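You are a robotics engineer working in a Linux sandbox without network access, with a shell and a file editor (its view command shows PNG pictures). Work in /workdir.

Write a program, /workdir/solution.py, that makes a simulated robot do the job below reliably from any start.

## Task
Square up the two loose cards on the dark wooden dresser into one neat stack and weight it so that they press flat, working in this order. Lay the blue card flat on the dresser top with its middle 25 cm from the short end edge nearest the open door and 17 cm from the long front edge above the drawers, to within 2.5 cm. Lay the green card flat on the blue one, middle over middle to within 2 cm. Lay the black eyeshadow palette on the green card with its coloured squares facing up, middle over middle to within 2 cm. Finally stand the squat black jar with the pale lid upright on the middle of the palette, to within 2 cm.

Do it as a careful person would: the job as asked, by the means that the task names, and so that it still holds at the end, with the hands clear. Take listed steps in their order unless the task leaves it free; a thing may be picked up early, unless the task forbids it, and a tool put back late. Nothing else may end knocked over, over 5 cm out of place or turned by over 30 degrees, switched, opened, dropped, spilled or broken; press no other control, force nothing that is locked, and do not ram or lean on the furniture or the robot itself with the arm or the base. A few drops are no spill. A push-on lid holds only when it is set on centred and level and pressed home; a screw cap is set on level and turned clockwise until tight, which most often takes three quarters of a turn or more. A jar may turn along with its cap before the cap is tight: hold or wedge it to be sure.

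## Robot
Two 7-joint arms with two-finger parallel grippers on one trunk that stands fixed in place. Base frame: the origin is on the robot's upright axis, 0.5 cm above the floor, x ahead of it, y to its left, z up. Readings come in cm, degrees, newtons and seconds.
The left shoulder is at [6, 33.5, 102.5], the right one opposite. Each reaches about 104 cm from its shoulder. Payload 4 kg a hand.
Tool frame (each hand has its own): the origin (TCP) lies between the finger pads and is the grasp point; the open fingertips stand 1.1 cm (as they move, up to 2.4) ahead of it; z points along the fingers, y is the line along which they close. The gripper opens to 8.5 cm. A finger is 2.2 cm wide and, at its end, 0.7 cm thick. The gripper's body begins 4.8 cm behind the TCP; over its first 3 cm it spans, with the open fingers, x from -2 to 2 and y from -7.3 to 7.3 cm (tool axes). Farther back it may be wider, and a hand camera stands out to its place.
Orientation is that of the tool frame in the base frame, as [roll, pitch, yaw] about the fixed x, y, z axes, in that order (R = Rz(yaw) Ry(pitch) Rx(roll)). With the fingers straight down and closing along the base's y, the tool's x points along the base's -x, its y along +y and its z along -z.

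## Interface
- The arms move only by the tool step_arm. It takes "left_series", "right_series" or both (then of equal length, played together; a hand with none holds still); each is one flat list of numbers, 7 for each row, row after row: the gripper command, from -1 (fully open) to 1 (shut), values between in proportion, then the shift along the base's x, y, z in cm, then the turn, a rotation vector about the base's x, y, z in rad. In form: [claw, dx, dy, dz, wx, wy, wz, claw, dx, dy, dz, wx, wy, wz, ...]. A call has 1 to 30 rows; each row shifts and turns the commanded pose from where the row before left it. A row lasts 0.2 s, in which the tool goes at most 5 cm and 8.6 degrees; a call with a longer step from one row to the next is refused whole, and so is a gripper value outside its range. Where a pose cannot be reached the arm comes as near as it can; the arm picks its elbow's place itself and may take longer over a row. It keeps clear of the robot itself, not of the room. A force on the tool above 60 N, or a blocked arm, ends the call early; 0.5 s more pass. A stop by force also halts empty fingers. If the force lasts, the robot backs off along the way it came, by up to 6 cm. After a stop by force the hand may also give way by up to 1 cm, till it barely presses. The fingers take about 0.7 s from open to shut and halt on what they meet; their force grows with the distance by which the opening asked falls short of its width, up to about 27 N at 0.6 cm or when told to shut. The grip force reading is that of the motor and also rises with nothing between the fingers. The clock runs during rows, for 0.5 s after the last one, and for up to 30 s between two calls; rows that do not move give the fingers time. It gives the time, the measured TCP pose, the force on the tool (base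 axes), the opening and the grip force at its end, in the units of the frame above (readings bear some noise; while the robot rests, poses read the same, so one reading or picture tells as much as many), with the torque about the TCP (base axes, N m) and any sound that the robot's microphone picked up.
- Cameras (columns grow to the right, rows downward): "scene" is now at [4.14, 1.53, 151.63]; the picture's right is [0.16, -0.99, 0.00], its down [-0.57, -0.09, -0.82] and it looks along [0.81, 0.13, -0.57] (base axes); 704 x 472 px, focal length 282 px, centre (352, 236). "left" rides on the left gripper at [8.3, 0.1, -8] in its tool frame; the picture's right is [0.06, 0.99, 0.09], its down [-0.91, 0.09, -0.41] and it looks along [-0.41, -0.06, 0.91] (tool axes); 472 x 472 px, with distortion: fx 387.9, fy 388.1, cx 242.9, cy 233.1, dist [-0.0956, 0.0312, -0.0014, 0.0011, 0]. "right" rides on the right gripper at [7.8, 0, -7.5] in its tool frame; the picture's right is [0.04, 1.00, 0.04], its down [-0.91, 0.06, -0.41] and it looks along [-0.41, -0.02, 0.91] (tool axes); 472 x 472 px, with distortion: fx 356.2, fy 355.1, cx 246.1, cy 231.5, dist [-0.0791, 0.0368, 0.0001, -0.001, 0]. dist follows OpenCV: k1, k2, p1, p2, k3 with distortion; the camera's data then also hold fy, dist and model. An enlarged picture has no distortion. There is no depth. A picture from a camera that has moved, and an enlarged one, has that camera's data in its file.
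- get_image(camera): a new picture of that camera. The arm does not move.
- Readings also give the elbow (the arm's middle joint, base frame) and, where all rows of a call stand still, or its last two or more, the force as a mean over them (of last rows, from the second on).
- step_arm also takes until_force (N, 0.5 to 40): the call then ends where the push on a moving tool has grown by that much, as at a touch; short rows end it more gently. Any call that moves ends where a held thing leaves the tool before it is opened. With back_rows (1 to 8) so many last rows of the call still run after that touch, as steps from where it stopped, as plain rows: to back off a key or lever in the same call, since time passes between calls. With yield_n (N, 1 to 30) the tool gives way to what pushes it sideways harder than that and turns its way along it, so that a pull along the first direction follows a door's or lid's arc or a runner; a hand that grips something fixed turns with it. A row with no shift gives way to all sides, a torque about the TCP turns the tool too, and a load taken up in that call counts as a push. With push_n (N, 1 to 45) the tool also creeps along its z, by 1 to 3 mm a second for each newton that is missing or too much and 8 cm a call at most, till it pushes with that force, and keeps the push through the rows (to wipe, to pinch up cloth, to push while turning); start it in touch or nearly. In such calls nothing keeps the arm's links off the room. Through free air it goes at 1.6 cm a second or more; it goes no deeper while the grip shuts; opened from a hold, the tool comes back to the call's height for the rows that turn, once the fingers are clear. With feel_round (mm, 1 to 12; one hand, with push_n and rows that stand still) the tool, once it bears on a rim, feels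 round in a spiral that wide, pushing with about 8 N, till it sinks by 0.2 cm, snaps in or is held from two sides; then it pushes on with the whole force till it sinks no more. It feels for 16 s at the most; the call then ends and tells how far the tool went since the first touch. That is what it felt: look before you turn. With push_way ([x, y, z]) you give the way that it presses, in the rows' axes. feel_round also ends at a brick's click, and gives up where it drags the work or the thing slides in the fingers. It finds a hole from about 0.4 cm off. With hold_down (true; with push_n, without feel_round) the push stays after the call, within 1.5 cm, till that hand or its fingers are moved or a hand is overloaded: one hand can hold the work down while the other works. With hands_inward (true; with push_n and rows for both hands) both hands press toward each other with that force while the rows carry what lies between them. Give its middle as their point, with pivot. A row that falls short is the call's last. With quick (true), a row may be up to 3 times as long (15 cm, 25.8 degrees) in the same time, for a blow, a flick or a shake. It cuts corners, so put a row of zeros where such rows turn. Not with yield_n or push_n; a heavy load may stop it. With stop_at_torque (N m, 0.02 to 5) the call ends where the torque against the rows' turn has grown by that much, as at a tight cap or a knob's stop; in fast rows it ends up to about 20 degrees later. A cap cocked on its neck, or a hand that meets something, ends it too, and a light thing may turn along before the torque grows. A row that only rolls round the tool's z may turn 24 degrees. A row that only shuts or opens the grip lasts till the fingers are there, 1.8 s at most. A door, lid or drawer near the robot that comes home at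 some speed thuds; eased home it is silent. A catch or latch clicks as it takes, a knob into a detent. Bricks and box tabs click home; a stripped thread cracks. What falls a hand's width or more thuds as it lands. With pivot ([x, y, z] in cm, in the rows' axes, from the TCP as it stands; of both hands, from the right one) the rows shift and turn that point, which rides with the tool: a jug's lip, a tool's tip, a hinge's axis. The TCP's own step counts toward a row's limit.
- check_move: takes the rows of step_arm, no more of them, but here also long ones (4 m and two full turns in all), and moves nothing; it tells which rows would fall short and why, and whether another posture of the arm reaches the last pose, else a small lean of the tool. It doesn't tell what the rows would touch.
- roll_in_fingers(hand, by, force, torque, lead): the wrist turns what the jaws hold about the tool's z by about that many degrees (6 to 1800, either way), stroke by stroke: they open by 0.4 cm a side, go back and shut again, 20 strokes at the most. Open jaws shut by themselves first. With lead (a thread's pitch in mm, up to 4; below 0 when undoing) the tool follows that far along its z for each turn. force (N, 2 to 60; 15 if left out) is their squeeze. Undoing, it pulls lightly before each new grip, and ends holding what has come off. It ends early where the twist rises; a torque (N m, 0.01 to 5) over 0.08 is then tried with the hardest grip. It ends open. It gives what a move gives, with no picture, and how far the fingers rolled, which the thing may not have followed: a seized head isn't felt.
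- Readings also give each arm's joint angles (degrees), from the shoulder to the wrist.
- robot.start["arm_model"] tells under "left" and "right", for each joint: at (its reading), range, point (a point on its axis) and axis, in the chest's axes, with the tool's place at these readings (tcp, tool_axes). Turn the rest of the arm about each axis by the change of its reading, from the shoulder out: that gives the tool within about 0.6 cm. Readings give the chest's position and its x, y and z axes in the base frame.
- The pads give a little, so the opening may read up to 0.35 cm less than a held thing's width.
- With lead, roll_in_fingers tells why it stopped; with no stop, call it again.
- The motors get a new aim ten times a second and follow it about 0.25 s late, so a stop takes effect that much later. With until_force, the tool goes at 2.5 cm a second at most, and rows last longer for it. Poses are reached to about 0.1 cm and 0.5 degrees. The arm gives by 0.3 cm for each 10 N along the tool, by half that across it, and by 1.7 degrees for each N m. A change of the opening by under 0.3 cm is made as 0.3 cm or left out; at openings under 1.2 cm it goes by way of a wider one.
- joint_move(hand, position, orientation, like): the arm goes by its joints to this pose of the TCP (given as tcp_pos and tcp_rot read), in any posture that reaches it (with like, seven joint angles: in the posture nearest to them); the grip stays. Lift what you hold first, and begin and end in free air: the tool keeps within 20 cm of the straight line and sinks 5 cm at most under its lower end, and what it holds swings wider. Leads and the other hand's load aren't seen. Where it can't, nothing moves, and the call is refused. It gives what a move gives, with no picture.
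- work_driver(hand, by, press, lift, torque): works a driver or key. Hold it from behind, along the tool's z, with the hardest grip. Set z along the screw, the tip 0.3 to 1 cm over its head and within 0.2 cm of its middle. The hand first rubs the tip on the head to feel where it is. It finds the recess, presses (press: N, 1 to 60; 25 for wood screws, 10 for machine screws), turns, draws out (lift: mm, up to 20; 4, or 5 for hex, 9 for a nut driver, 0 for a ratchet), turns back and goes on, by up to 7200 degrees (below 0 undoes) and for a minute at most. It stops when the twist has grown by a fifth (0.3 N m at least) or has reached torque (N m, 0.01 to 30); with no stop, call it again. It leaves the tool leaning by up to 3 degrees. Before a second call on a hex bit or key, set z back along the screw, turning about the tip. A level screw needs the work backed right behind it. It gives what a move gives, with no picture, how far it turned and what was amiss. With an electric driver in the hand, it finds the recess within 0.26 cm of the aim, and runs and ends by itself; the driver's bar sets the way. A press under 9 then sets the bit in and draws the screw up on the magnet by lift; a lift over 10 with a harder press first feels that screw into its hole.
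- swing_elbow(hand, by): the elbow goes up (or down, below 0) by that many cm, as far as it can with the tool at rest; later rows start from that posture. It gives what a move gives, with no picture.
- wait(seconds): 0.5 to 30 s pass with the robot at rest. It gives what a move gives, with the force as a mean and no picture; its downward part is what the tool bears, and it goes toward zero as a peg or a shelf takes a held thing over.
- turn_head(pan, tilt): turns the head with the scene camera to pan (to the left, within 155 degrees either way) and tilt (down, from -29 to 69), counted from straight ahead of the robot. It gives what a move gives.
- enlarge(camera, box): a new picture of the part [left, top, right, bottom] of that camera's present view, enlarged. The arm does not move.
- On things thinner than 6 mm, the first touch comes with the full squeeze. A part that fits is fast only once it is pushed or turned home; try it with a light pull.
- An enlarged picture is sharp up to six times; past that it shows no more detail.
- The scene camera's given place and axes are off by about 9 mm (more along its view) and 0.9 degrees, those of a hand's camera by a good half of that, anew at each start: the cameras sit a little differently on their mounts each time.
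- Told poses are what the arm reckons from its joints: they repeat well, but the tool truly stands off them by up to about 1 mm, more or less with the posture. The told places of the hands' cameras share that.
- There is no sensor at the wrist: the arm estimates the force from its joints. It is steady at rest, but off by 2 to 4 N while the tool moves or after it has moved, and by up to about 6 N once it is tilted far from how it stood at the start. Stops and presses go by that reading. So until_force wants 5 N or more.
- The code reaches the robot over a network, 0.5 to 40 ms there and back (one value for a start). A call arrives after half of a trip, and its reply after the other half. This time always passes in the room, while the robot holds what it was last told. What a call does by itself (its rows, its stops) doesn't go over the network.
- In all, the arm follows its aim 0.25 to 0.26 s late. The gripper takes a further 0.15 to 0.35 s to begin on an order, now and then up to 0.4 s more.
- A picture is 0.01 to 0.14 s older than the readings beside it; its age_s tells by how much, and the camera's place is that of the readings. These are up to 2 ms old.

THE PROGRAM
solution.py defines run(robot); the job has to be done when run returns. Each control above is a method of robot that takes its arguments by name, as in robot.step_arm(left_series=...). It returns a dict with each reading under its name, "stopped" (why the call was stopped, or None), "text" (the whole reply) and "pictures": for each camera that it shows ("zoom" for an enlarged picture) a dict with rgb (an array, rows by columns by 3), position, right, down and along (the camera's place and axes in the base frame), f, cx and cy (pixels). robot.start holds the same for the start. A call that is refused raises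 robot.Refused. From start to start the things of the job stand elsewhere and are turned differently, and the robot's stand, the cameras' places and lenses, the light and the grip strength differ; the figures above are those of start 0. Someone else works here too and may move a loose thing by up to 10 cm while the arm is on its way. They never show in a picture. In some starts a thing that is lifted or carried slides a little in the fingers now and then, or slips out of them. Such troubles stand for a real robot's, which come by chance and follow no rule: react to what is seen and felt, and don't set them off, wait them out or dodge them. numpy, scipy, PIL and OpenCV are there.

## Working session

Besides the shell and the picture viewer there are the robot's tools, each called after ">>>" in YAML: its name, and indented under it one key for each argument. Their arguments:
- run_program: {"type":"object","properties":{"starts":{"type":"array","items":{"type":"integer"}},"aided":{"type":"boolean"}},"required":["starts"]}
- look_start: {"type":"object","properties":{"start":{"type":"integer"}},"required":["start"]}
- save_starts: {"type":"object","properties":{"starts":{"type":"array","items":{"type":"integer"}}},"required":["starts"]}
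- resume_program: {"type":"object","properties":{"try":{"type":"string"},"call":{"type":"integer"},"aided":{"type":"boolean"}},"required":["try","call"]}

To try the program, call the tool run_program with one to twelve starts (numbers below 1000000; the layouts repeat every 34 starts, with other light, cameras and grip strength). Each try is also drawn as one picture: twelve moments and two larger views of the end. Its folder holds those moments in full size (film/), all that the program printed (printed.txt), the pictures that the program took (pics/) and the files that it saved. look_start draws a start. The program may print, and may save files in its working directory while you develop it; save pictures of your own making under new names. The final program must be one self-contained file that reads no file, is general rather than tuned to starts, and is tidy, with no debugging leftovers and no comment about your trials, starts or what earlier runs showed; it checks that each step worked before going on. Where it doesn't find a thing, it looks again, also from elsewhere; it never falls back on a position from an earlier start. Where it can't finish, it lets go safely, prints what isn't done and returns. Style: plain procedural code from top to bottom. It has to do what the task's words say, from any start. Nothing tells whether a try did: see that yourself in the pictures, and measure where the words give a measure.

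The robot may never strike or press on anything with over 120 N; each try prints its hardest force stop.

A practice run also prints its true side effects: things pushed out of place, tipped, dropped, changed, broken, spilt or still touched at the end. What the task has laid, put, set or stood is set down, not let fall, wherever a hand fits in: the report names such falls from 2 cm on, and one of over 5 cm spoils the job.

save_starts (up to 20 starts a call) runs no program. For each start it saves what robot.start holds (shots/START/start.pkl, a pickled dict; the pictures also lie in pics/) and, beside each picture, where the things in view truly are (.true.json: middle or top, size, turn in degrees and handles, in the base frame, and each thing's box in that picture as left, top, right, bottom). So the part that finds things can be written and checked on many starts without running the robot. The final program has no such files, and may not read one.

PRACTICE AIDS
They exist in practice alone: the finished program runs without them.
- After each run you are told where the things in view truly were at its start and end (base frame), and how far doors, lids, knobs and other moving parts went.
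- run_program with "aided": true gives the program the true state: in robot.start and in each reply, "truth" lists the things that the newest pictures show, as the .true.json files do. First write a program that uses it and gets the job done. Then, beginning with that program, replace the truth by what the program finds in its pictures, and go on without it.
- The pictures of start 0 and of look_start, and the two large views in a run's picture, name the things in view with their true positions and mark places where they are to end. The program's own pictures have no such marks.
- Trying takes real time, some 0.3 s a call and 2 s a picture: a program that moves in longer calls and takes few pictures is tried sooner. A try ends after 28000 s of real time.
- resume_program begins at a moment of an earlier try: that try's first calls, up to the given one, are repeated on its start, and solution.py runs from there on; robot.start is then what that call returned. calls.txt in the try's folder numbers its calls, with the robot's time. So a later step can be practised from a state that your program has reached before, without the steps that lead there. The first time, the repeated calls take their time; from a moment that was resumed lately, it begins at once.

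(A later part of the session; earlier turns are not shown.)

```bash
cd /workdir && cat src/e_job.py
```

```text
# ---------------------------------------------------------------- actions

def glide(robot, world, poses, opening, push):
    """Set the fingertips down by touch, draw them along a planned path with that push, and lift off."""
    move(robot, world, shifted(poses[1], UP), opening, 1.0, until_force=12)
    sooner = touch_down(robot, world, poses[1], opening, 0.5)
    if sooner > 0.7:
        raise Trouble("the fingertips met something above the top")
    if abs(sooner) > 0.12:
        world["top"] += sooner
        for name in ORDER:
            note(world, name, world["things"][name])
    poses = shifted(poses, sooner * UP)
    move(robot, world, [poses[1]] * 3 + list(poses[1:-1]), opening, 0.7, push_n=push, push_way=[0, 0, -1])
    move(robot, world, [shifted(poses[-2], 2 * UP)[0], poses[-1]], opening)


def slide(robot, world, name, stroke):
    """Press two fingertips on a card and draw it to a new pose."""
    poses, foot, yaw = stroke
    travel(robot, world, poses[0], OPEN)
    move(robot, world, shifted(poses[1], LAST_LOOK * UP), OPEN, 1.0, until_force=12)
    confirm(robot, world, name, 0.4)
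    set_opening(robot, world, SLIDE_OPENING)
    glide(robot, world, poses, SLIDE_OPENING, 9)
    note(world, name, {"foot": foot, "yaw": yaw})


def square_up(robot, world):
    """Push in the green card's edges till it lies flush with the blue one."""
    for flush in (0.5, 0.5, 0.6, 0.7, 0.8):
        worst = max((protrusion(world, side) for side in range(4)), key=lambda found: found[0])
        if worst[0] < flush:
            return
        forward = worst[2] @ heading(bearing(worst[1])) < -0.5  # upright fingers would wedge the edge down
        options = [[*worst, *rest] for rest in by_preference((0, -15, 15, -30, 30, -45, 45),
                                                             (58, 45, 30, 14) if forward else (14, 30, 45))]
        poses = make_plan(robot, world, plan_nudge, options, ("jar", "palette"))
        set_opening(robot, world, 0.0)
        travel(robot, world, poses[0], 0.0)
        glide(robot, world, poses, 0.0, 6)
        look_at(robot, world, "green")


def carry(robot, world, name, path, foot, yaw):
    """Carry a held thing toward a pose, and note how far it came."""
    try:
        move(robot, world, path, 0.0, 1.5)
    finally:
        note(world, name, {"foot": foot + tool_pose(world)[:3, 3] - path[-1, :3, 3], "yaw": yaw})


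def transfer(robot, world, name, plan):
    """Grip the palette or the jar, carry it low with an eye on how it hangs, and set it down by touch."""
    (come, path, leave), foot, yaw = plan
    width, grasp = SIZE[name][1], transform(np.linalg.inv(leave[0]), foot)
    travel(robot, world, come[0], OPEN)
    move(robot, world, come[1], OPEN, 1.0, until_force=12)
    confirm(robot, world, name, 0.35)
    move(robot, world, come[2], OPEN, 0.5, until_force=8)
    set_opening(robot, world, 0.0)
    if not -0.7 < set_opening(robot, world, 0.0) - width < 1.3:
        raise Trouble(f"the fingers did not close on the {name}")
    gripped = in_hand(robot, world, name, grasp)

    stops, free_spot = subdivide(path, 4.0, 90.0)[-4:], path[:1]
    for k, leg in enumerate([np.array([path[0], stops[0]]), *stops[1:, None]], 1):
        over = transform(leg[-1], grasp)[0]
        carry(robot, world, name, leg, over, yaw)
        if world["reading"]["right_width"] < width - 1.0:
            raise Trouble(f"the {name} slipped out")
        off = in_hand(robot, world, name, grasp)
        if gaps(world, footprint(name, over, yaw), loose_things(world, [name]), level=True).min() > 0.5:
            free_spot = leg[-1:]
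        if k < len(stops) and gripped[2] - off[2] > 1.2:
            carry(robot, world, name, shifted(free_spot, UP), transform(free_spot[0], grasp)[0], yaw)
            raise Trouble(f"the {name} slid in the fingers")

    off[2] = 0.0
    if np.linalg.norm(off) > 0.4:
        leave = shifted(leave, -off)
        move(robot, world, shifted(path[1], -off), 0.0, 1.0)
    sooner = touch_down(robot, world, leave[0], 0.0, 0.25)
    opening = min(OPEN, world["reading"]["right_width"] + 1.8)
    set_opening(robot, world, opening)
    move(robot, world, shifted(leave, [(sooner + 1.5) * UP, 0 * UP]), opening, 1.5)


def set_aside(robot, world, name, room_left):
    """Move a thing to the nearest spot where room_left(world) is ample. Returns whether there was one."""
    look_at(robot, world, name)
    spots = [on_dresser(world, u, v) for u in np.arange(5, 46, 2.5) for v in np.arange(5.5, 21, 2.5)
             if apart((u, v), GOAL) > 12]
    spots.sort(key=lambda spot: apart(spot, world["things"][name]["foot"]) + 2 * max(apart(spot, SHOULDER), 82))
    room, _, plan = choose(world, plan_aside, [[name, spot, room_left] for spot in spots])
    if room >= ENOUGH:
        (slide if name in CARDS else transfer)(robot, world, name, plan)
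        look_at(robot, world, name)
    return room >= ENOUGH


def make_plan(robot, world, build, options, movable):
    """Choose a plan. If things are in its way, set one aside and have the step begun anew."""
    for count in range(len(movable) + 1):
        for names in itertools.combinations(movable, count):
            room, option, plan = choose(without(world, names), build, options)
            if room >= ENOUGH and not names:
                return plan

            def room_left(changed):
                return build(without(changed, names[1:]), *option)[0] + AMPLE - min(room - 0.01, 0.7)

            if room >= ENOUGH and set_aside(robot, world, names[0], room_left):
                raise Trouble(f"the {names[0]} had to be set aside")
    raise Trouble("there is no room for the hand")


def drag_green(robot, world, foot, yaw):
    """Slide the green card while it lies on the blue one, and see whether that clings to it and goes along."""
    blue, green = (world["things"][name] for name in CARDS)
    stroke = make_plan(robot, world, lambda scene, *option: plan_slide(without(scene, ["blue"]), *option),
                       slide_options("green", foot, yaw), ("jar", "palette"))
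    slide(robot, world, "green", stroke)
    way = world["things"]["green"]["foot"] - green["foot"]
    note(world, "blue", dict(blue, foot=blue["foot"] + way))
    look_at(robot, world, "green")
    world["clings"] = apart(world["things"]["blue"]["foot"], blue["foot"]) > 0.7 * np.linalg.norm(way)


def green_to_edge(robot, world):
    """Slide the green card toward a place where one end overhangs the dresser's end edge."""
    v = min(dresser_place(world, world["things"]["green"]["foot"])[1], 19.0)
    options = by_preference((0, 10, 18, 25, 30), sorted(range(7, 23, 2), key=lambda other: abs(other - v)))
    options = slide_options("green", *make_plan(robot, world, plan_overhang, options, ("jar", "palette")))
    slide(robot, world, "green", make_plan(robot, world, plan_slide, options, ("jar", "palette", "blue")))


def place_blue(robot, world):
    """Slide the blue card to the goal, turned so that the rest can be laid on it."""
    goal = on_dresser(world, *GOAL)
    if not cards_overlap(world):
        swings = [[swing] for swing in (10, 20, 0, 28, -10, 36, -20, -30)]
        yaw = make_plan(robot, world, plan_stack, swings, ("jar", "palette", "green"))
        options = slide_options("blue", goal, yaw)
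        slide(robot, world, "blue", make_plan(robot, world, plan_slide, options, ("jar", "palette", "green")))
    elif world.get("clings", True):
        if "clings" in world:
            square_up(robot, world)
        drag_green(robot, world, goal, world["things"]["green"]["yaw"])
    else:
        green_to_edge(robot, world)


def lay_green(robot, world, pinch, route):
    """Pinch the green card's overhanging end, carry it over and let it down on the blue one."""
    (reach_in, lift, _, depth), (path, azimuth) = pinch, route
    target = top_of(world, "blue")
    set_opening(robot, world, PINCH_OPENING)
    swing_to(robot, world, reach_in[0])
    move(robot, world, reach_in[1], PINCH_OPENING)
    before = dict(world["things"])
    view = head_view(robot, world, on_dresser(world, 15, 14), 30)
    for name in reversed(ORDER):
        glance(world, view, name, 1.0)
        if world["things"][name] is not before[name]:
            raise Trouble(f"the {name} is not where it was")

    move(robot, world, reach_in[2], PINCH_OPENING, 0.5, until_force=9)
    set_opening(robot, world, 1.3)
    set_opening(robot, world, 0.0)
    carry(robot, world, "green", np.concatenate([lift, path]), target, azimuth)
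    down, openings, leave = lay_path(target, azimuth, depth)
    follow(robot, world, shifted(down[0], -openings[0] / 2 * down[0, :3, 1]), 0.0, 0.2, until_force=8)
    set_opening(robot, world, openings[0])
    move(robot, world, down, openings, 1.5, until_force=12)
    move(robot, world, leave[0], PINCH_OPENING, 0.4, until_force=12)
    move(robot, world, leave[1], PINCH_OPENING)


def place_green(robot, world):
    """Get the green card over the end edge, from there on to the blue one, and flush with that."""
    blue, green = (world["things"][name] for name in CARDS)
    room, pinch = plan_pinch(world, green["foot"], green["yaw"])
    _, lift, azimuth, depth = pinch
    if cards_overlap(world) and world.get("clings"):
        square_up(robot, world)
    elif cards_overlap(world):
        drag_green(robot, world, blue["foot"], blue["yaw"])
    elif depth < 1.4 or room < ENOUGH:
        green_to_edge(robot, world)
    else:
        options = carry_options(transform(lift[-1], far_end(depth))[0], azimuth, depth)
        lay_green(robot, world, pinch, make_plan(robot, world, plan_carry, options, ("jar", "palette")))


def place_on_stack(robot, world, name):
    """Set the palette on the green card, or the jar on the palette."""
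    under = ORDER[ORDER.index(name) - 1]
    foot, yaw = top_of(world, under), world["things"][under]["yaw"]
    plan = make_plan(robot, world, plan_transfer, transfer_options(name, foot, yaw), ORDER[ORDER.index(name) + 1:])
    transfer(robot, world, name, plan)


def remaining(world, fussy):
    """The things that are still to be placed, by what was last seen of them."""
    blue, green = (world["things"][name] for name in CARDS)
    target = on_dresser(world, *GOAL)
    swing = half_turn(blue["yaw"] - bearing(target))
    if not covered(world, "blue") and plan_stack(without(world, ["green"]), swing)[0] < ENOUGH / 2:
        return ORDER
    for index, name in enumerate(ORDER):
        off = apart(world["things"][name]["foot"], target)
        untidy = off > NEAT[name] or (name == "green" and abs(half_turn(green["yaw"] - blue["yaw"])) > 12)
        if off > CLOSE or (untidy and fussy and not covered(world, name)):
            return ORDER[index:]
        target = world["things"][name]["foot"]
    return ()


def build_stack(robot, world):
    """Look, take the next step and look again, till the stack stands. Returns what is not in place."""
    left, seen, troubles = ORDER, None, []
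    for step in range(40):
        name = left[0]
        try:
            if seen == name:
                if name == "blue":
                    place_blue(robot, world)
                elif name == "green":
                    place_green(robot, world)
                else:
                    place_on_stack(robot, world, name)
            look_at(robot, world, name)
            left, seen = remaining(world, step < 22), name
        except (Trouble, robot.Refused) as trouble:
            troubles.append(f"At the {name}: {trouble}.")
            print(troubles[-1])
            seen = None
            withdraw(robot, world)
            if troubles.count(troubles[-1]) >= 5:
                break
        if not left:
            break
    return left


def run(robot):
    world = {"reading": robot.start, "mounts": {"right": np.zeros(6), "scene": np.zeros(6)},
             "top": 78.0}  # a dresser's usual height, to aim the first look by
    pose, camera = tool_pose(world), robot.start["pictures"]["right"]
    world["eye"] = (camera["position"] - pose[:3, 3]) @ pose[:3, :3]
    world["gaze"] = camera["along"] @ pose[:3, :3]

    parked = hand_poses([38.0, 27.0, 112.0], 20.0, 0.0, 180.0)[0]
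    for pan in (0, -8, 12, -4, -25, 6):
        try:
            swing_to(robot, world, parked, "left", [0, 10, -20, 90, 0, 80, 140])
            swing_to(robot, world, rest_pose())
            survey(robot, world, pan)
            break
        except (Trouble, robot.Refused) as trouble:
            print(f"Looking again: {trouble}.")
    else:
        print("Not done: the dresser and its things were not found, so nothing was moved.")
        return

    left = build_stack(robot, world)
    follow(robot, world, rest_pose(), OPEN, 4.0)
    print(f"Not done: {', '.join(left)} not in place." if left else "Done: the stack is built and weighted.")
```

```bash
cd /workdir && cat src/c_plan.py && cat src/z_dev.py
```

```text
# ---------------------------------------------------------------- room for the hand

def loose_things(world, ignore=()):
    """Upright rounded boxes, a row each: u, v, turn, half length, half width, radius, height."""
    boxes = []
    for name, thing in world["things"].items():
        if name not in ignore:
            u, v, height = dresser_place(world, top_of(world, name))
            length, width = np.divide(SIZE[name][:2], 2)
            shape = (0, 0, width) if name == "jar" else (length, width, 0)
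            boxes.append((u, v, np.radians(thing["yaw"] - world["angle"]), *shape, height))
    return np.reshape(boxes, (-1, 7))


def obstacles(world, ignore=()):
    fixed = [((u0 + u1) / 2, (v0 + v1) / 2, 0, (u1 - u0) / 2, (v1 - v0) / 2, 0, height)
             for u0, u1, v0, v1, height in KEEP_OUT]
    pouch = [(*dresser_place(world, world["pouch"])[:2], 0, 0, 0, *part) for part in POUCH]
    return np.vstack([fixed, pouch, loose_things(world, ignore)])


def gaps(world, points, boxes, level=False):
    """The distance of each point from each box; with level, as seen from above."""
    u, v, turn, length, width, radius, height = boxes.T
    place = dresser_place(world, points)[..., None]
    du, dv = place[..., 0, :] - u, place[..., 1, :] - v
    along = np.abs(du * np.cos(turn) + dv * np.sin(turn)) - length
    across = np.abs(dv * np.cos(turn) - du * np.sin(turn)) - width

    def corner_distance(a, b):
        return np.hypot(np.maximum(a, 0), np.maximum(b, 0)) + np.minimum(np.maximum(a, b), 0)

    beside = corner_distance(along, across) - radius
    return beside if level else corner_distance(beside, place[..., 2, :] - height)


def hand_room(world, poses, opening, ignore=()):
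    """The least room along a path: from things, from the dresser and from the arm's limits."""
    poses = subdivide(poses, 2.0, 10.0)
    fingers = np.vstack([finger_points(opening, -1), finger_points(opening, 1)])
    body = np.array([(0, 0, z, 3.9) for z in (-11, -14, -18, -22, -26, -31)]
                    + [(-4.2, y, z, 1.2) for y in (-1.2, 1.2) for z in (-9, -11.2)]
                    + [(6, y, -14.7, 2.0) for y in (-3.2, 0, 3.2)]
                    + [(*(world["eye"] - 1.6 * world["gaze"]), 2.4)])
    points = np.vstack([fingers, body[:, :3]])
    radii = np.append(np.zeros(len(fingers)), body[:, 3])[:, None]
    boxes = np.vstack([obstacles(world, CARDS + tuple(ignore)), (75, 21, 0, 75, 21, 0, 0)])
    room = gaps(world, transform(poses, points), boxes) - radii
    room[:, points[:, 2] > tip_length(opening) - 2, -1] = np.inf  # the fingertips work at the top
    joints = np.abs(postures(poses)).max(axis=0)
    reach = np.linalg.norm(to_wrist(poses), axis=1).max()
    return min(room.min(), (UPPER_ARM + FOREARM - 0.5 - reach) / 2,
               (120 - joints[5]) / 10, (175 - joints[6]) / 20)


def load_room(world, name, poses, points, ignore=(), level=False):
    """The least room of a thing that goes with the hand; near the path's ends, less will do."""
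    poses = subdivide(poses, 1.0, 6.0)
    room = gaps(world, transform(poses, points), obstacles(world, (name, *ignore)), level).min(axis=1)
    gone = np.append(0, np.cumsum(np.linalg.norm(steps_between(poses)[0], axis=1)))[:, None]
    wanted = np.minimum(room[0] + 0.08 * gone, np.maximum(room[-1], 0.6) + 0.08 * (gone[-1] - gone))
    return AMPLE + 0.1 + np.min(room - np.minimum(wanted, AMPLE))


def choose(world, build, options):
    """The first option whose plan has ample room, else the roomiest: (room, option, plan)."""
    best = (-np.inf, None, None)
    for option in options:
        room, plan = build(world, *option)
        if room > best[0] + 0.05 or room >= AMPLE:
            best = (room, option, plan)
        if room >= AMPLE:
            break
    return best


def by_preference(*choices):
    """All combinations, those first that come early in each list."""
    ranked = itertools.product(*(enumerate(choice) for choice in choices))
    return [[value for _, value in combination]
            for combination in sorted(ranked, key=lambda pairs: sum(rank for rank, _ in pairs))]


def imagine(world, name, foot, yaw):
    """The world with one thing elsewhere."""
    return dict(world, things={**world["things"], name: {"foot": foot, "yaw": yaw}})


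def without(world, names):
    """The world with some things gone."""
    return dict(world, things={name: thing for name, thing in world["things"].items() if name not in names})


# ---------------------------------------------------------------- plans

SLIDE_OPENING = 3.8
PINCH_OPENING = 3.0
PINCH_ROLL = -90.0
LAY_TILT = 37.0
LAST_LOOK = 3.5


def plan_view(world, point, distance, swing, tilt, roll):
    """The hand camera looks at a point from that far."""
    offset, azimuth = world["eye"] + distance * world["gaze"], bearing(point) + swing
    pose = hand_poses(point, azimuth, least_tilt(point, azimuth, tilt, roll, offset), roll, offset)
    return hand_room(world, pose, OPEN), pose


def fingertip_path(points, azimuth, tilt, opening):
    """Poses that bring the fingertips down, along the points and up again."""
    points = np.vstack([points[0] + UP * HOVER, points, points[-1] + UP * HOVER])
    azimuth = np.pad(azimuth, 1, mode="edge")
    edge = (-1.1, 0.0, tip_length(opening))
    return hand_poses(points, azimuth, least_tilt(points, azimuth, tilt, 0.0, edge), 0.0, edge)


def plan_stroke(world, name, foot, yaw, swing, bow, turning, spot, tilt):
    """Two fingertips slide a card to a new pose; it turns best while it travels.

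    spot tells toward which end of the card they press, and how far toward its near side.
    """
    card = world["things"][name]
    turn, way = half_turn(yaw - card["yaw"]), (foot - card["foot"]) * [1, 1, 0]
    length, ahead = np.linalg.norm(way), bearing(foot - way / 2)
    share = np.linspace(0, 1, int(length + abs(bow) + abs(turn) / 9) + 3)
    aside = np.cross(UP, way / length if length > 2 else heading(ahead))
    bend = np.clip((share - turning[0]) / (turning[1] - turning[0]), 0, 1)
    middles = top_of(world, name) + np.outer(share, way) + np.outer(2 * bend * (1 - bend), bow * aside)
    azimuth = ahead + swing + turn * (bend - 0.5)
    skew = half_turn(card["yaw"] - azimuth[0])
    crosswise = heading(skew)[1]
    lead = [spot[0] * min(2.8, 3.7 - 2.3 * abs(crosswise)), spot[1] * crosswise * abs(crosswise), 0.0]
    points = middles + [spin(angle + skew) @ lead for angle in azimuth]

    upright = hand_poses(points, azimuth, 0.0)
    held = transform(np.linalg.inv(upright[0]), footprint(name, card["foot"], card["yaw"]))
    tips = dresser_place(world, transform(upright, np.array([(0, -2.3, 0), (0, 2.3, 0)])))
    inside = dresser_place(world, middles)[:, :2]
    travel_in_turn = np.linalg.norm(np.diff(points, axis=0), axis=1)[np.diff(bend) > 0].sum()
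    room = min(load_room(world, name, upright, held, level=True), tips[..., :2].min(),
               AMPLE + 0.1 + np.min(inside - np.minimum(inside[[0, -1]].min(axis=0), 3.0)),
               ENOUGH + 5 * (travel_in_turn + 0.5) / max(abs(turn), 1.0))
    if room < 0:
        return room, None

    poses = fingertip_path(points, azimuth, tilt, SLIDE_OPENING)
    return min(room, hand_room(world, poses, SLIDE_OPENING),
               hand_room(world, shifted(poses[1], LAST_LOOK * UP), OPEN)), poses


def best_stroke(world, name, foot, yaw):
    options = by_preference([name], [foot], [yaw], (0, 15, -15, 30, -30, -50), (0, 3, -3, 7, -7, 12, -12, 20, -20),
                            ((0.0, 1.0), (0.35, 1.0), (0.0, 0.55), (0.6, 1.0)),
                            ((1, 0), (-1, 0), (-1, 1.5), (1, 1.5)), (14, 30, 42))
    room, _, poses = choose(world, plan_stroke, options[:900])
    return room, (poses, foot, yaw)


def plan_slide(world, name, foot, yaw, share, turn_share):
    """The next stroke of a card toward a pose, with a stop after those shares of the way and the turn."""
    card = world["things"][name]
    stop = card["foot"] + share * (foot - card["foot"]), card["yaw"] + turn_share * half_turn(yaw - card["yaw"])
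    if share and apart(stop[0], card["foot"]) < 2:
        return 0.0, None
    room, stroke = best_stroke(imagine(world, name, *stop), name, foot, yaw)
    if room < ENOUGH:
        return room, None
    if not share:
        return room + 0.35, stroke  # a single stroke is worth some room
    first_room, stroke = best_stroke(world, name, *stop)
    return min(room, first_room), stroke


def slide_options(name, foot, yaw):
    stops = ((0.0, 0.0), (0.5, 0.0), (0.75, 0.45), (0.75, 0.0), (0.3, 0.0), (1.0, 0.4), (1.0, 0.0))
    return [[name, foot, yaw, *stop] for stop in stops]


def pinch_depth(world, foot, yaw):
    """How far the fingers can go on to an overhanging card and stay clear of the dresser."""
    skew = np.radians(half_turn(yaw - world["angle"]))
    short = (dresser_place(world, foot)[0] + 0.5) / np.cos(skew) + 1.1 * abs(np.tan(skew))
    return min(2.0, SIZE["green"][0] / 2 - short)


def far_end(depth):
    """The middle of a pinched card's far end, in tool axes."""
    return np.array([0.0, 0.0, tip_length(0.0) + SIZE["green"][0] - depth])


def plan_pinch(world, foot, yaw):
    """The level hand takes the green card's overhanging end by its faces and tips it up."""
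    azimuth = world["angle"] + half_turn(yaw - world["angle"])
    depth = pinch_depth(world, foot, yaw)
    end = foot + heading(azimuth) * SIZE["green"][0] / 2 + UP * SIZE["green"][2] / 2
    back = -heading(azimuth)
    reach_in = hand_poses([end + 6 * back + 12 * UP, end + 5 * back, end], azimuth, 90.0, PINCH_ROLL, far_end(depth))
    tilts = np.linspace(90, LAY_TILT, 9)
    lift = hand_poses(end + np.outer(np.linspace(0.6, 1.1, 9), UP) - np.outer(np.linspace(0, 2, 9), back),
                      azimuth, tilts, PINCH_ROLL, far_end(depth))
    lying = gaps(world, footprint("green", foot - back, yaw), obstacles(world, ["green"]), level=True).min()
    room = min(lying, hand_room(world, reach_in, PINCH_OPENING), hand_room(world, lift, 0.0))
    return room, (reach_in, lift, azimuth, depth)


def plan_overhang(world, skew, v):
    """A pose of the green card over the end edge from which it can be pinched."""
    foot, yaw = on_dresser(world, 1.2, v), world["angle"] + skew
    return plan_pinch(world, foot, yaw)[0] - 0.2, (foot, yaw)


def lay_path(target, azimuth, depth):
    """Poses and openings that let a slanting card down flat on the lower finger, then leave."""
    length, ahead = SIZE["green"][0], heading(azimuth)
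    slants = np.radians(np.linspace(90 - LAY_TILT, 10, 12))
    openings = np.minimum(np.linspace(0.6, 8.0, 12), PINCH_OPENING)
    near_ends = target - 0.35 * ahead + length * (np.outer(0.5 - np.cos(slants), ahead) + np.outer(np.sin(slants), UP))
    overlaps = np.linspace(depth - 0.35, 0.8, 12)
    rests = np.column_stack([0 * openings, -openings / 2, tip_length(openings) - overlaps])
    down = hand_poses(near_ends, azimuth, LAY_TILT, PINCH_ROLL, rests)
    leave = shifted([down[-1]] * 2, [-2.2 * ahead, -4.5 * ahead + HOVER * UP])
    return down, openings, leave


def plan_carry(world, start, start_azimuth, depth, height, bow, turning):
    """The pinched card goes, far end low, from `start` to over the blue card."""
    target = top_of(world, "blue")
    azimuth = bearing(target) + half_turn(world["things"]["blue"]["yaw"] - bearing(target))
    way = (target + heading(azimuth) * (SIZE["green"][0] / 2 - 1) - start) * [1, 1, 0]
    share = np.linspace(0, 1, 20)
    ends = start + np.outer(share, way) + np.outer(2 * share * (1 - share), bow * np.cross(UP, way) / apart(way, UP))
    ends[1:-1, 2] = world["top"] + height
    turned = np.clip((share - turning[0]) / (turning[1] - turning[0]), 0, 1)
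    poses = hand_poses(ends, start_azimuth + turned * (azimuth - start_azimuth), LAY_TILT, PINCH_ROLL, far_end(depth))
    card = far_end(depth) + [(x, 0, -z) for x in (-2.7, 0, 2.7) for z in (0, 2, 4, 6, 8.5)]
    down, _, leave = lay_path(target, azimuth, depth)
    room = min(gaps(world, transform(subdivide(poses, 1.5, 8.0), card), obstacles(world, CARDS)).min(),
               hand_room(world, poses, 0.0), hand_room(world, np.concatenate([down, leave]), PINCH_OPENING))
    return room, (poses, azimuth)


def carry_options(start, azimuth, depth):
    return [[start, azimuth, depth, height, *rest] for height in (1.1, 2.2)
            for rest in by_preference((0, 3, -3, 7, -7), ((0.1, 1.0), (0.5, 1.0), (0.0, 0.6)))]


def protrusion(world, side):
    """How far the green card sticks out over one side of the blue one: (depth, where, outward)."""
    blue, green = (world["things"][name] for name in CARDS)
    outward = heading(blue["yaw"] + 90 * side)
    points, normals = outline("green", green["yaw"], 1.0, None)
    edge = green["foot"] + points[normals @ outward > 0.7]
    over = (edge - blue["foot"]) @ outward - SIZE["blue"][side % 2] / 2
    weights = np.maximum(over, 0.01) ** 2
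    depth = min(np.average(over, 0, weights), 1.3 * (green["foot"] - blue["foot"]) @ outward + 0.9)
    return depth, np.append(np.average(edge, 0, weights)[:2], world["top"]), outward


def plan_nudge(world, depth, where, outward, swing, tilt):
    """The shut fingertips glide on the top and push in the green card's edge."""
    azimuth = bearing(where) + swing
    points = where + np.outer(np.array([1.2, 0.1 - depth]) + 0.7 * abs(outward @ heading(azimuth + 90)), outward)
    poses = fingertip_path(points, [azimuth] * 2, tilt, 0.0)
    card = world["things"]["green"]
    lying = gaps(world, footprint("green", card["foot"], card["yaw"]), loose_things(world, CARDS), level=True)
    return min(hand_room(world, poses, 0.0), AMPLE + 0.3 + 3 * lying.min(initial=0.0)), poses


def grip_pose(name, foot, azimuth, tilt):
    """The tool's pose when it holds the palette low by its long sides, or the jar under its lid."""
    if name == "jar":
        lean = np.radians(tilt)
        height = SIZE[name][2] - (4.3 - LID_RADIUS * np.sin(lean)) / np.cos(lean)
        return hand_poses(foot + UP * height, azimuth, tilt)
    pad_corner = (-1.1, 0.0, tip_length(SIZE[name][1]))
    return hand_poses(foot + UP * 0.3, azimuth, tilt, 0.0, pad_corner)


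def transfer_options(name, foot, yaw):
    if name == "jar":
        return by_preference([name], [foot], [yaw], (0, 15, -15, 30, -30, 50), (0, 15, -15, 30),
                             range(22, 50, 3), [0.0], (1.0, 0.3))
    return [[name, foot, yaw, skew, skew, *rest] for skew in (0, -12, 12, -20, 20, -25, 25)
            for rest in by_preference(range(24, 62, 3), (0.0, 2.0), (0.4, 1.0, 0.0))]


def plan_transfer(world, name, foot, yaw, take_swing, put_swing, tilt, short, slant):
    """Take the palette or the jar, `short` cm before its middle, and set it down elsewhere."""
    thing = world["things"][name]
    take, put = bearing(thing["foot"]), bearing(foot)
    if name == "palette":
        take, put = take + half_turn(thing["yaw"] - take), put + half_turn(yaw - put)
    first = grip_pose(name, thing["foot"] - short * heading(take), take + take_swing, tilt)
    last = grip_pose(name, foot - short * heading(put), put + put_swing, tilt)
    take, put = take + take_swing, put + put_swing
    rise = HOVER - (3.0 if name == "jar" else 1.0)
    back = slant * rise * min(np.tan(np.radians(tilt)), 0.8)
    come = shifted([first[0]] * 3, [rise * UP - back * heading(take), (rise * UP - back * heading(take)) / 2, 0 * UP])
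    leave = shifted([last[0]] * 2, [0 * UP, rise * UP - back * heading(put)])
    if name == "palette":
        come[1] = shifted(first, 2.5 * UP)
    level = max(foot[2], thing["foot"][2], world["top"] + (1.5 if name == "jar" else 0.0)) + 1.8
    carry = np.concatenate([shifted(first, (level - thing["foot"][2]) * UP), shifted(last, (level - foot[2]) * UP)])
    held = transform(np.linalg.inv(last[0]), footprint(name, foot, yaw))
    room = min(hand_room(world, np.concatenate([come, carry, leave]), OPEN, [name]),
               load_room(world, name, carry, held, CARDS))
    return room, ((come, carry, leave), foot, yaw)


def plan_aside(world, name, foot, room_left):
    """Move a thing to a free spot, from where it leaves room_left(world) to the work at hand."""
    yaw = bearing(foot) + 15 if name == "palette" else world["things"][name]["yaw"]
    rim = footprint(name, foot, yaw)
    room = min(gaps(world, rim, obstacles(world, [name]), level=True).min() - 1.0,
               dresser_place(world, rim)[:, :2].min() + 0.5)
    if room >= ENOUGH:
        room = min(room, room_left(imagine(world, name, foot, yaw)))
    if room < ENOUGH:
        return room, None
    if name in CARDS:
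        way_room, plan = best_stroke(world, name, foot, yaw)
    else:
        way_room, _, plan = choose(world, plan_transfer, transfer_options(name, foot, yaw))
    return (room if way_room >= ENOUGH else way_room), plan


def plan_stack(world, swing):
    """A direction for the stack in which the green card and the palette can be laid on it."""
    goal = on_dresser(world, *GOAL)
    yaw = bearing(goal) + swing
    down, _, leave = lay_path(goal, yaw, 2.0)
    room = min(gaps(world, footprint("blue", goal, yaw), obstacles(world, ["blue"]), level=True).min() - 0.5,
               hand_room(world, np.concatenate([down, leave]), PINCH_OPENING) - 0.3)
    if room >= ENOUGH:
        options = transfer_options("palette", goal, yaw)[:60]
        room = min(room, choose(imagine(world, "palette", goal, yaw), plan_transfer, options)[0])
    return room, yaw




# ---- dev logging
import pickle as _pk, time as _tm, builtins as _bi
_L=open('log.txt','w'); _T={}; _W=[]; _N=[0]
def _log(*a): _bi.print(*a,file=_L,flush=True)
def print(*a):
    _log('PRINT',*a)
    if 'one' in a[0][:9]: _bi.print(a[0][:4 if a[0][0]=='D' else 60])
def _truth(r):
    out=[]
    for t in r.get('truth') or []:
        if t['name'] in('expired card','eyeshadow palette','body butter jar'): out.append('%s%s %d/%d'%(t['name'][:3],t['centre'],t['yaw'],t['tilt']))
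        else: _T[t['name']]=t
    return ' '.join(out)
class _R:
    def __init__(s,r): s.r=r; s.start=r.start; s.Refused=r.Refused
    def __getattr__(s,n):
        def f(**k):
            r=getattr(s.r,n)(**k); _N[0]+=1
            if 'right_tcp_pos' in r:
                ex={a:b for a,b in r.items() if not a.startswith(('left','right_','right joints','chest','head','stopped')) and a not in('t','text','truth','pictures')}
                _log('#%d'%_N[0],n,r['t'],len(k.get('right_series',[]))//7,[a for a in k if a in('until_force','push_n')],r['right_tcp_pos'],'F',r['right_wrist_force'],'w',r['right_width'],r['right_grasp_force'],'q',np.round(r['right_joint angles']).astype(int),(r['stopped'] or '')[:110],ex or '')
            else: _log('#%d'%_N[0],n,_truth(r))
            return r
        return f
def _wrap(n,fmt):
    g=globals()[n]
    def f(*a,**k):
        t=_tm.time(); r=g(*a,**k)
        try: s=fmt(a,r)
        except Exception as e: s='logerr %r'%e
        if s: _log('   ',n,s,'(%.1fs)'%(_tm.time()-t))
        return r
    globals()[n]=f
_S={}
_wrap('search',lambda a,r:_S.update(s=r[0],f=None))
_wrap('fit_outline',lambda a,r:_S.update(f=r))
_wrap('find',lambda a,r:(a[4] not in(1,12) or r and apart(r['foot'],a[3])>.4) and '%s %s r%g %s score %.2f '%(a[1]['camera'],a[2],a[4],'ok' if r else 'NONE',_S['s'])+('%s %.1f sup %.2f seen %.2f sc %.3f'%(_S['f']['foot'].round(2),_S['f']['yaw'],_S['f']['support'],_S['f']['seen'],_S['f']['scale']) if _S['f'] else ''))
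_wrap('find_dresser',lambda a,r:'%.2f %.2f %s'%(r[0],r[1],np.round(r[2],2)))
_wrap('choose',lambda a,r:a[1].__name__!='plan_stroke' and (a[1].__name__ not in('plan_view','plan_detour') or r[0]<1 or r[1]!=a[2][0] if a[1].__name__=='plan_detour' else a[1].__name__!='plan_view' or r[0]<1) and '%s %.2f %s'%(a[1].__name__,r[0],[np.round(x,1).tolist() if not isinstance(x,str) else x for x in r[1] if not callable(x)]))
_wrap('find_pouch',lambda a,r:'%.2f %s'%(r[0],r[1].round(1)))
_wrap('in_hand',lambda a,r:str(r.round(1)))
_wrap('touch_down',lambda a,r:'%.2f'%r)
def _mv(a,r):
    w={k:v for k,v in a[0].items() if k!='head'}; w['reading']={k:v for k,v in w['reading'].items() if k.startswith('right')}
    _W.append(_pk.dumps((_N[0],w,{k:(v.astype(np.uint8) if k in('rgb','free') else v) for k,v in r.items()},a[1].get('truth'))))
_wrap('make_view',_mv)
_run=run
def run(robot):
    try: _run(_R(robot))
    except Exception as e:
        import traceback; _log(traceback.format_exc()); _bi.print('CRASH',repr(e)[:100])
    finally:
        _pk.dump(_W,open('views.pkl','wb')); w=_pk.loads(_W[-1])[1]
        if 'corner' in w:
            _log('END goal',on_dresser(w,*GOAL).round(2),{n:(t['foot'].round(2).tolist(),round(float(t['yaw']))) for n,t in w['things'].items() if t})
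            _bi.print('goal',on_dresser(w,*GOAL).round(1))
            if 'dresser top left drawer' in _T: _log('END drawer',dresser_place(w,np.array(_T['dresser top left drawer']['centre'])).round(2))
```

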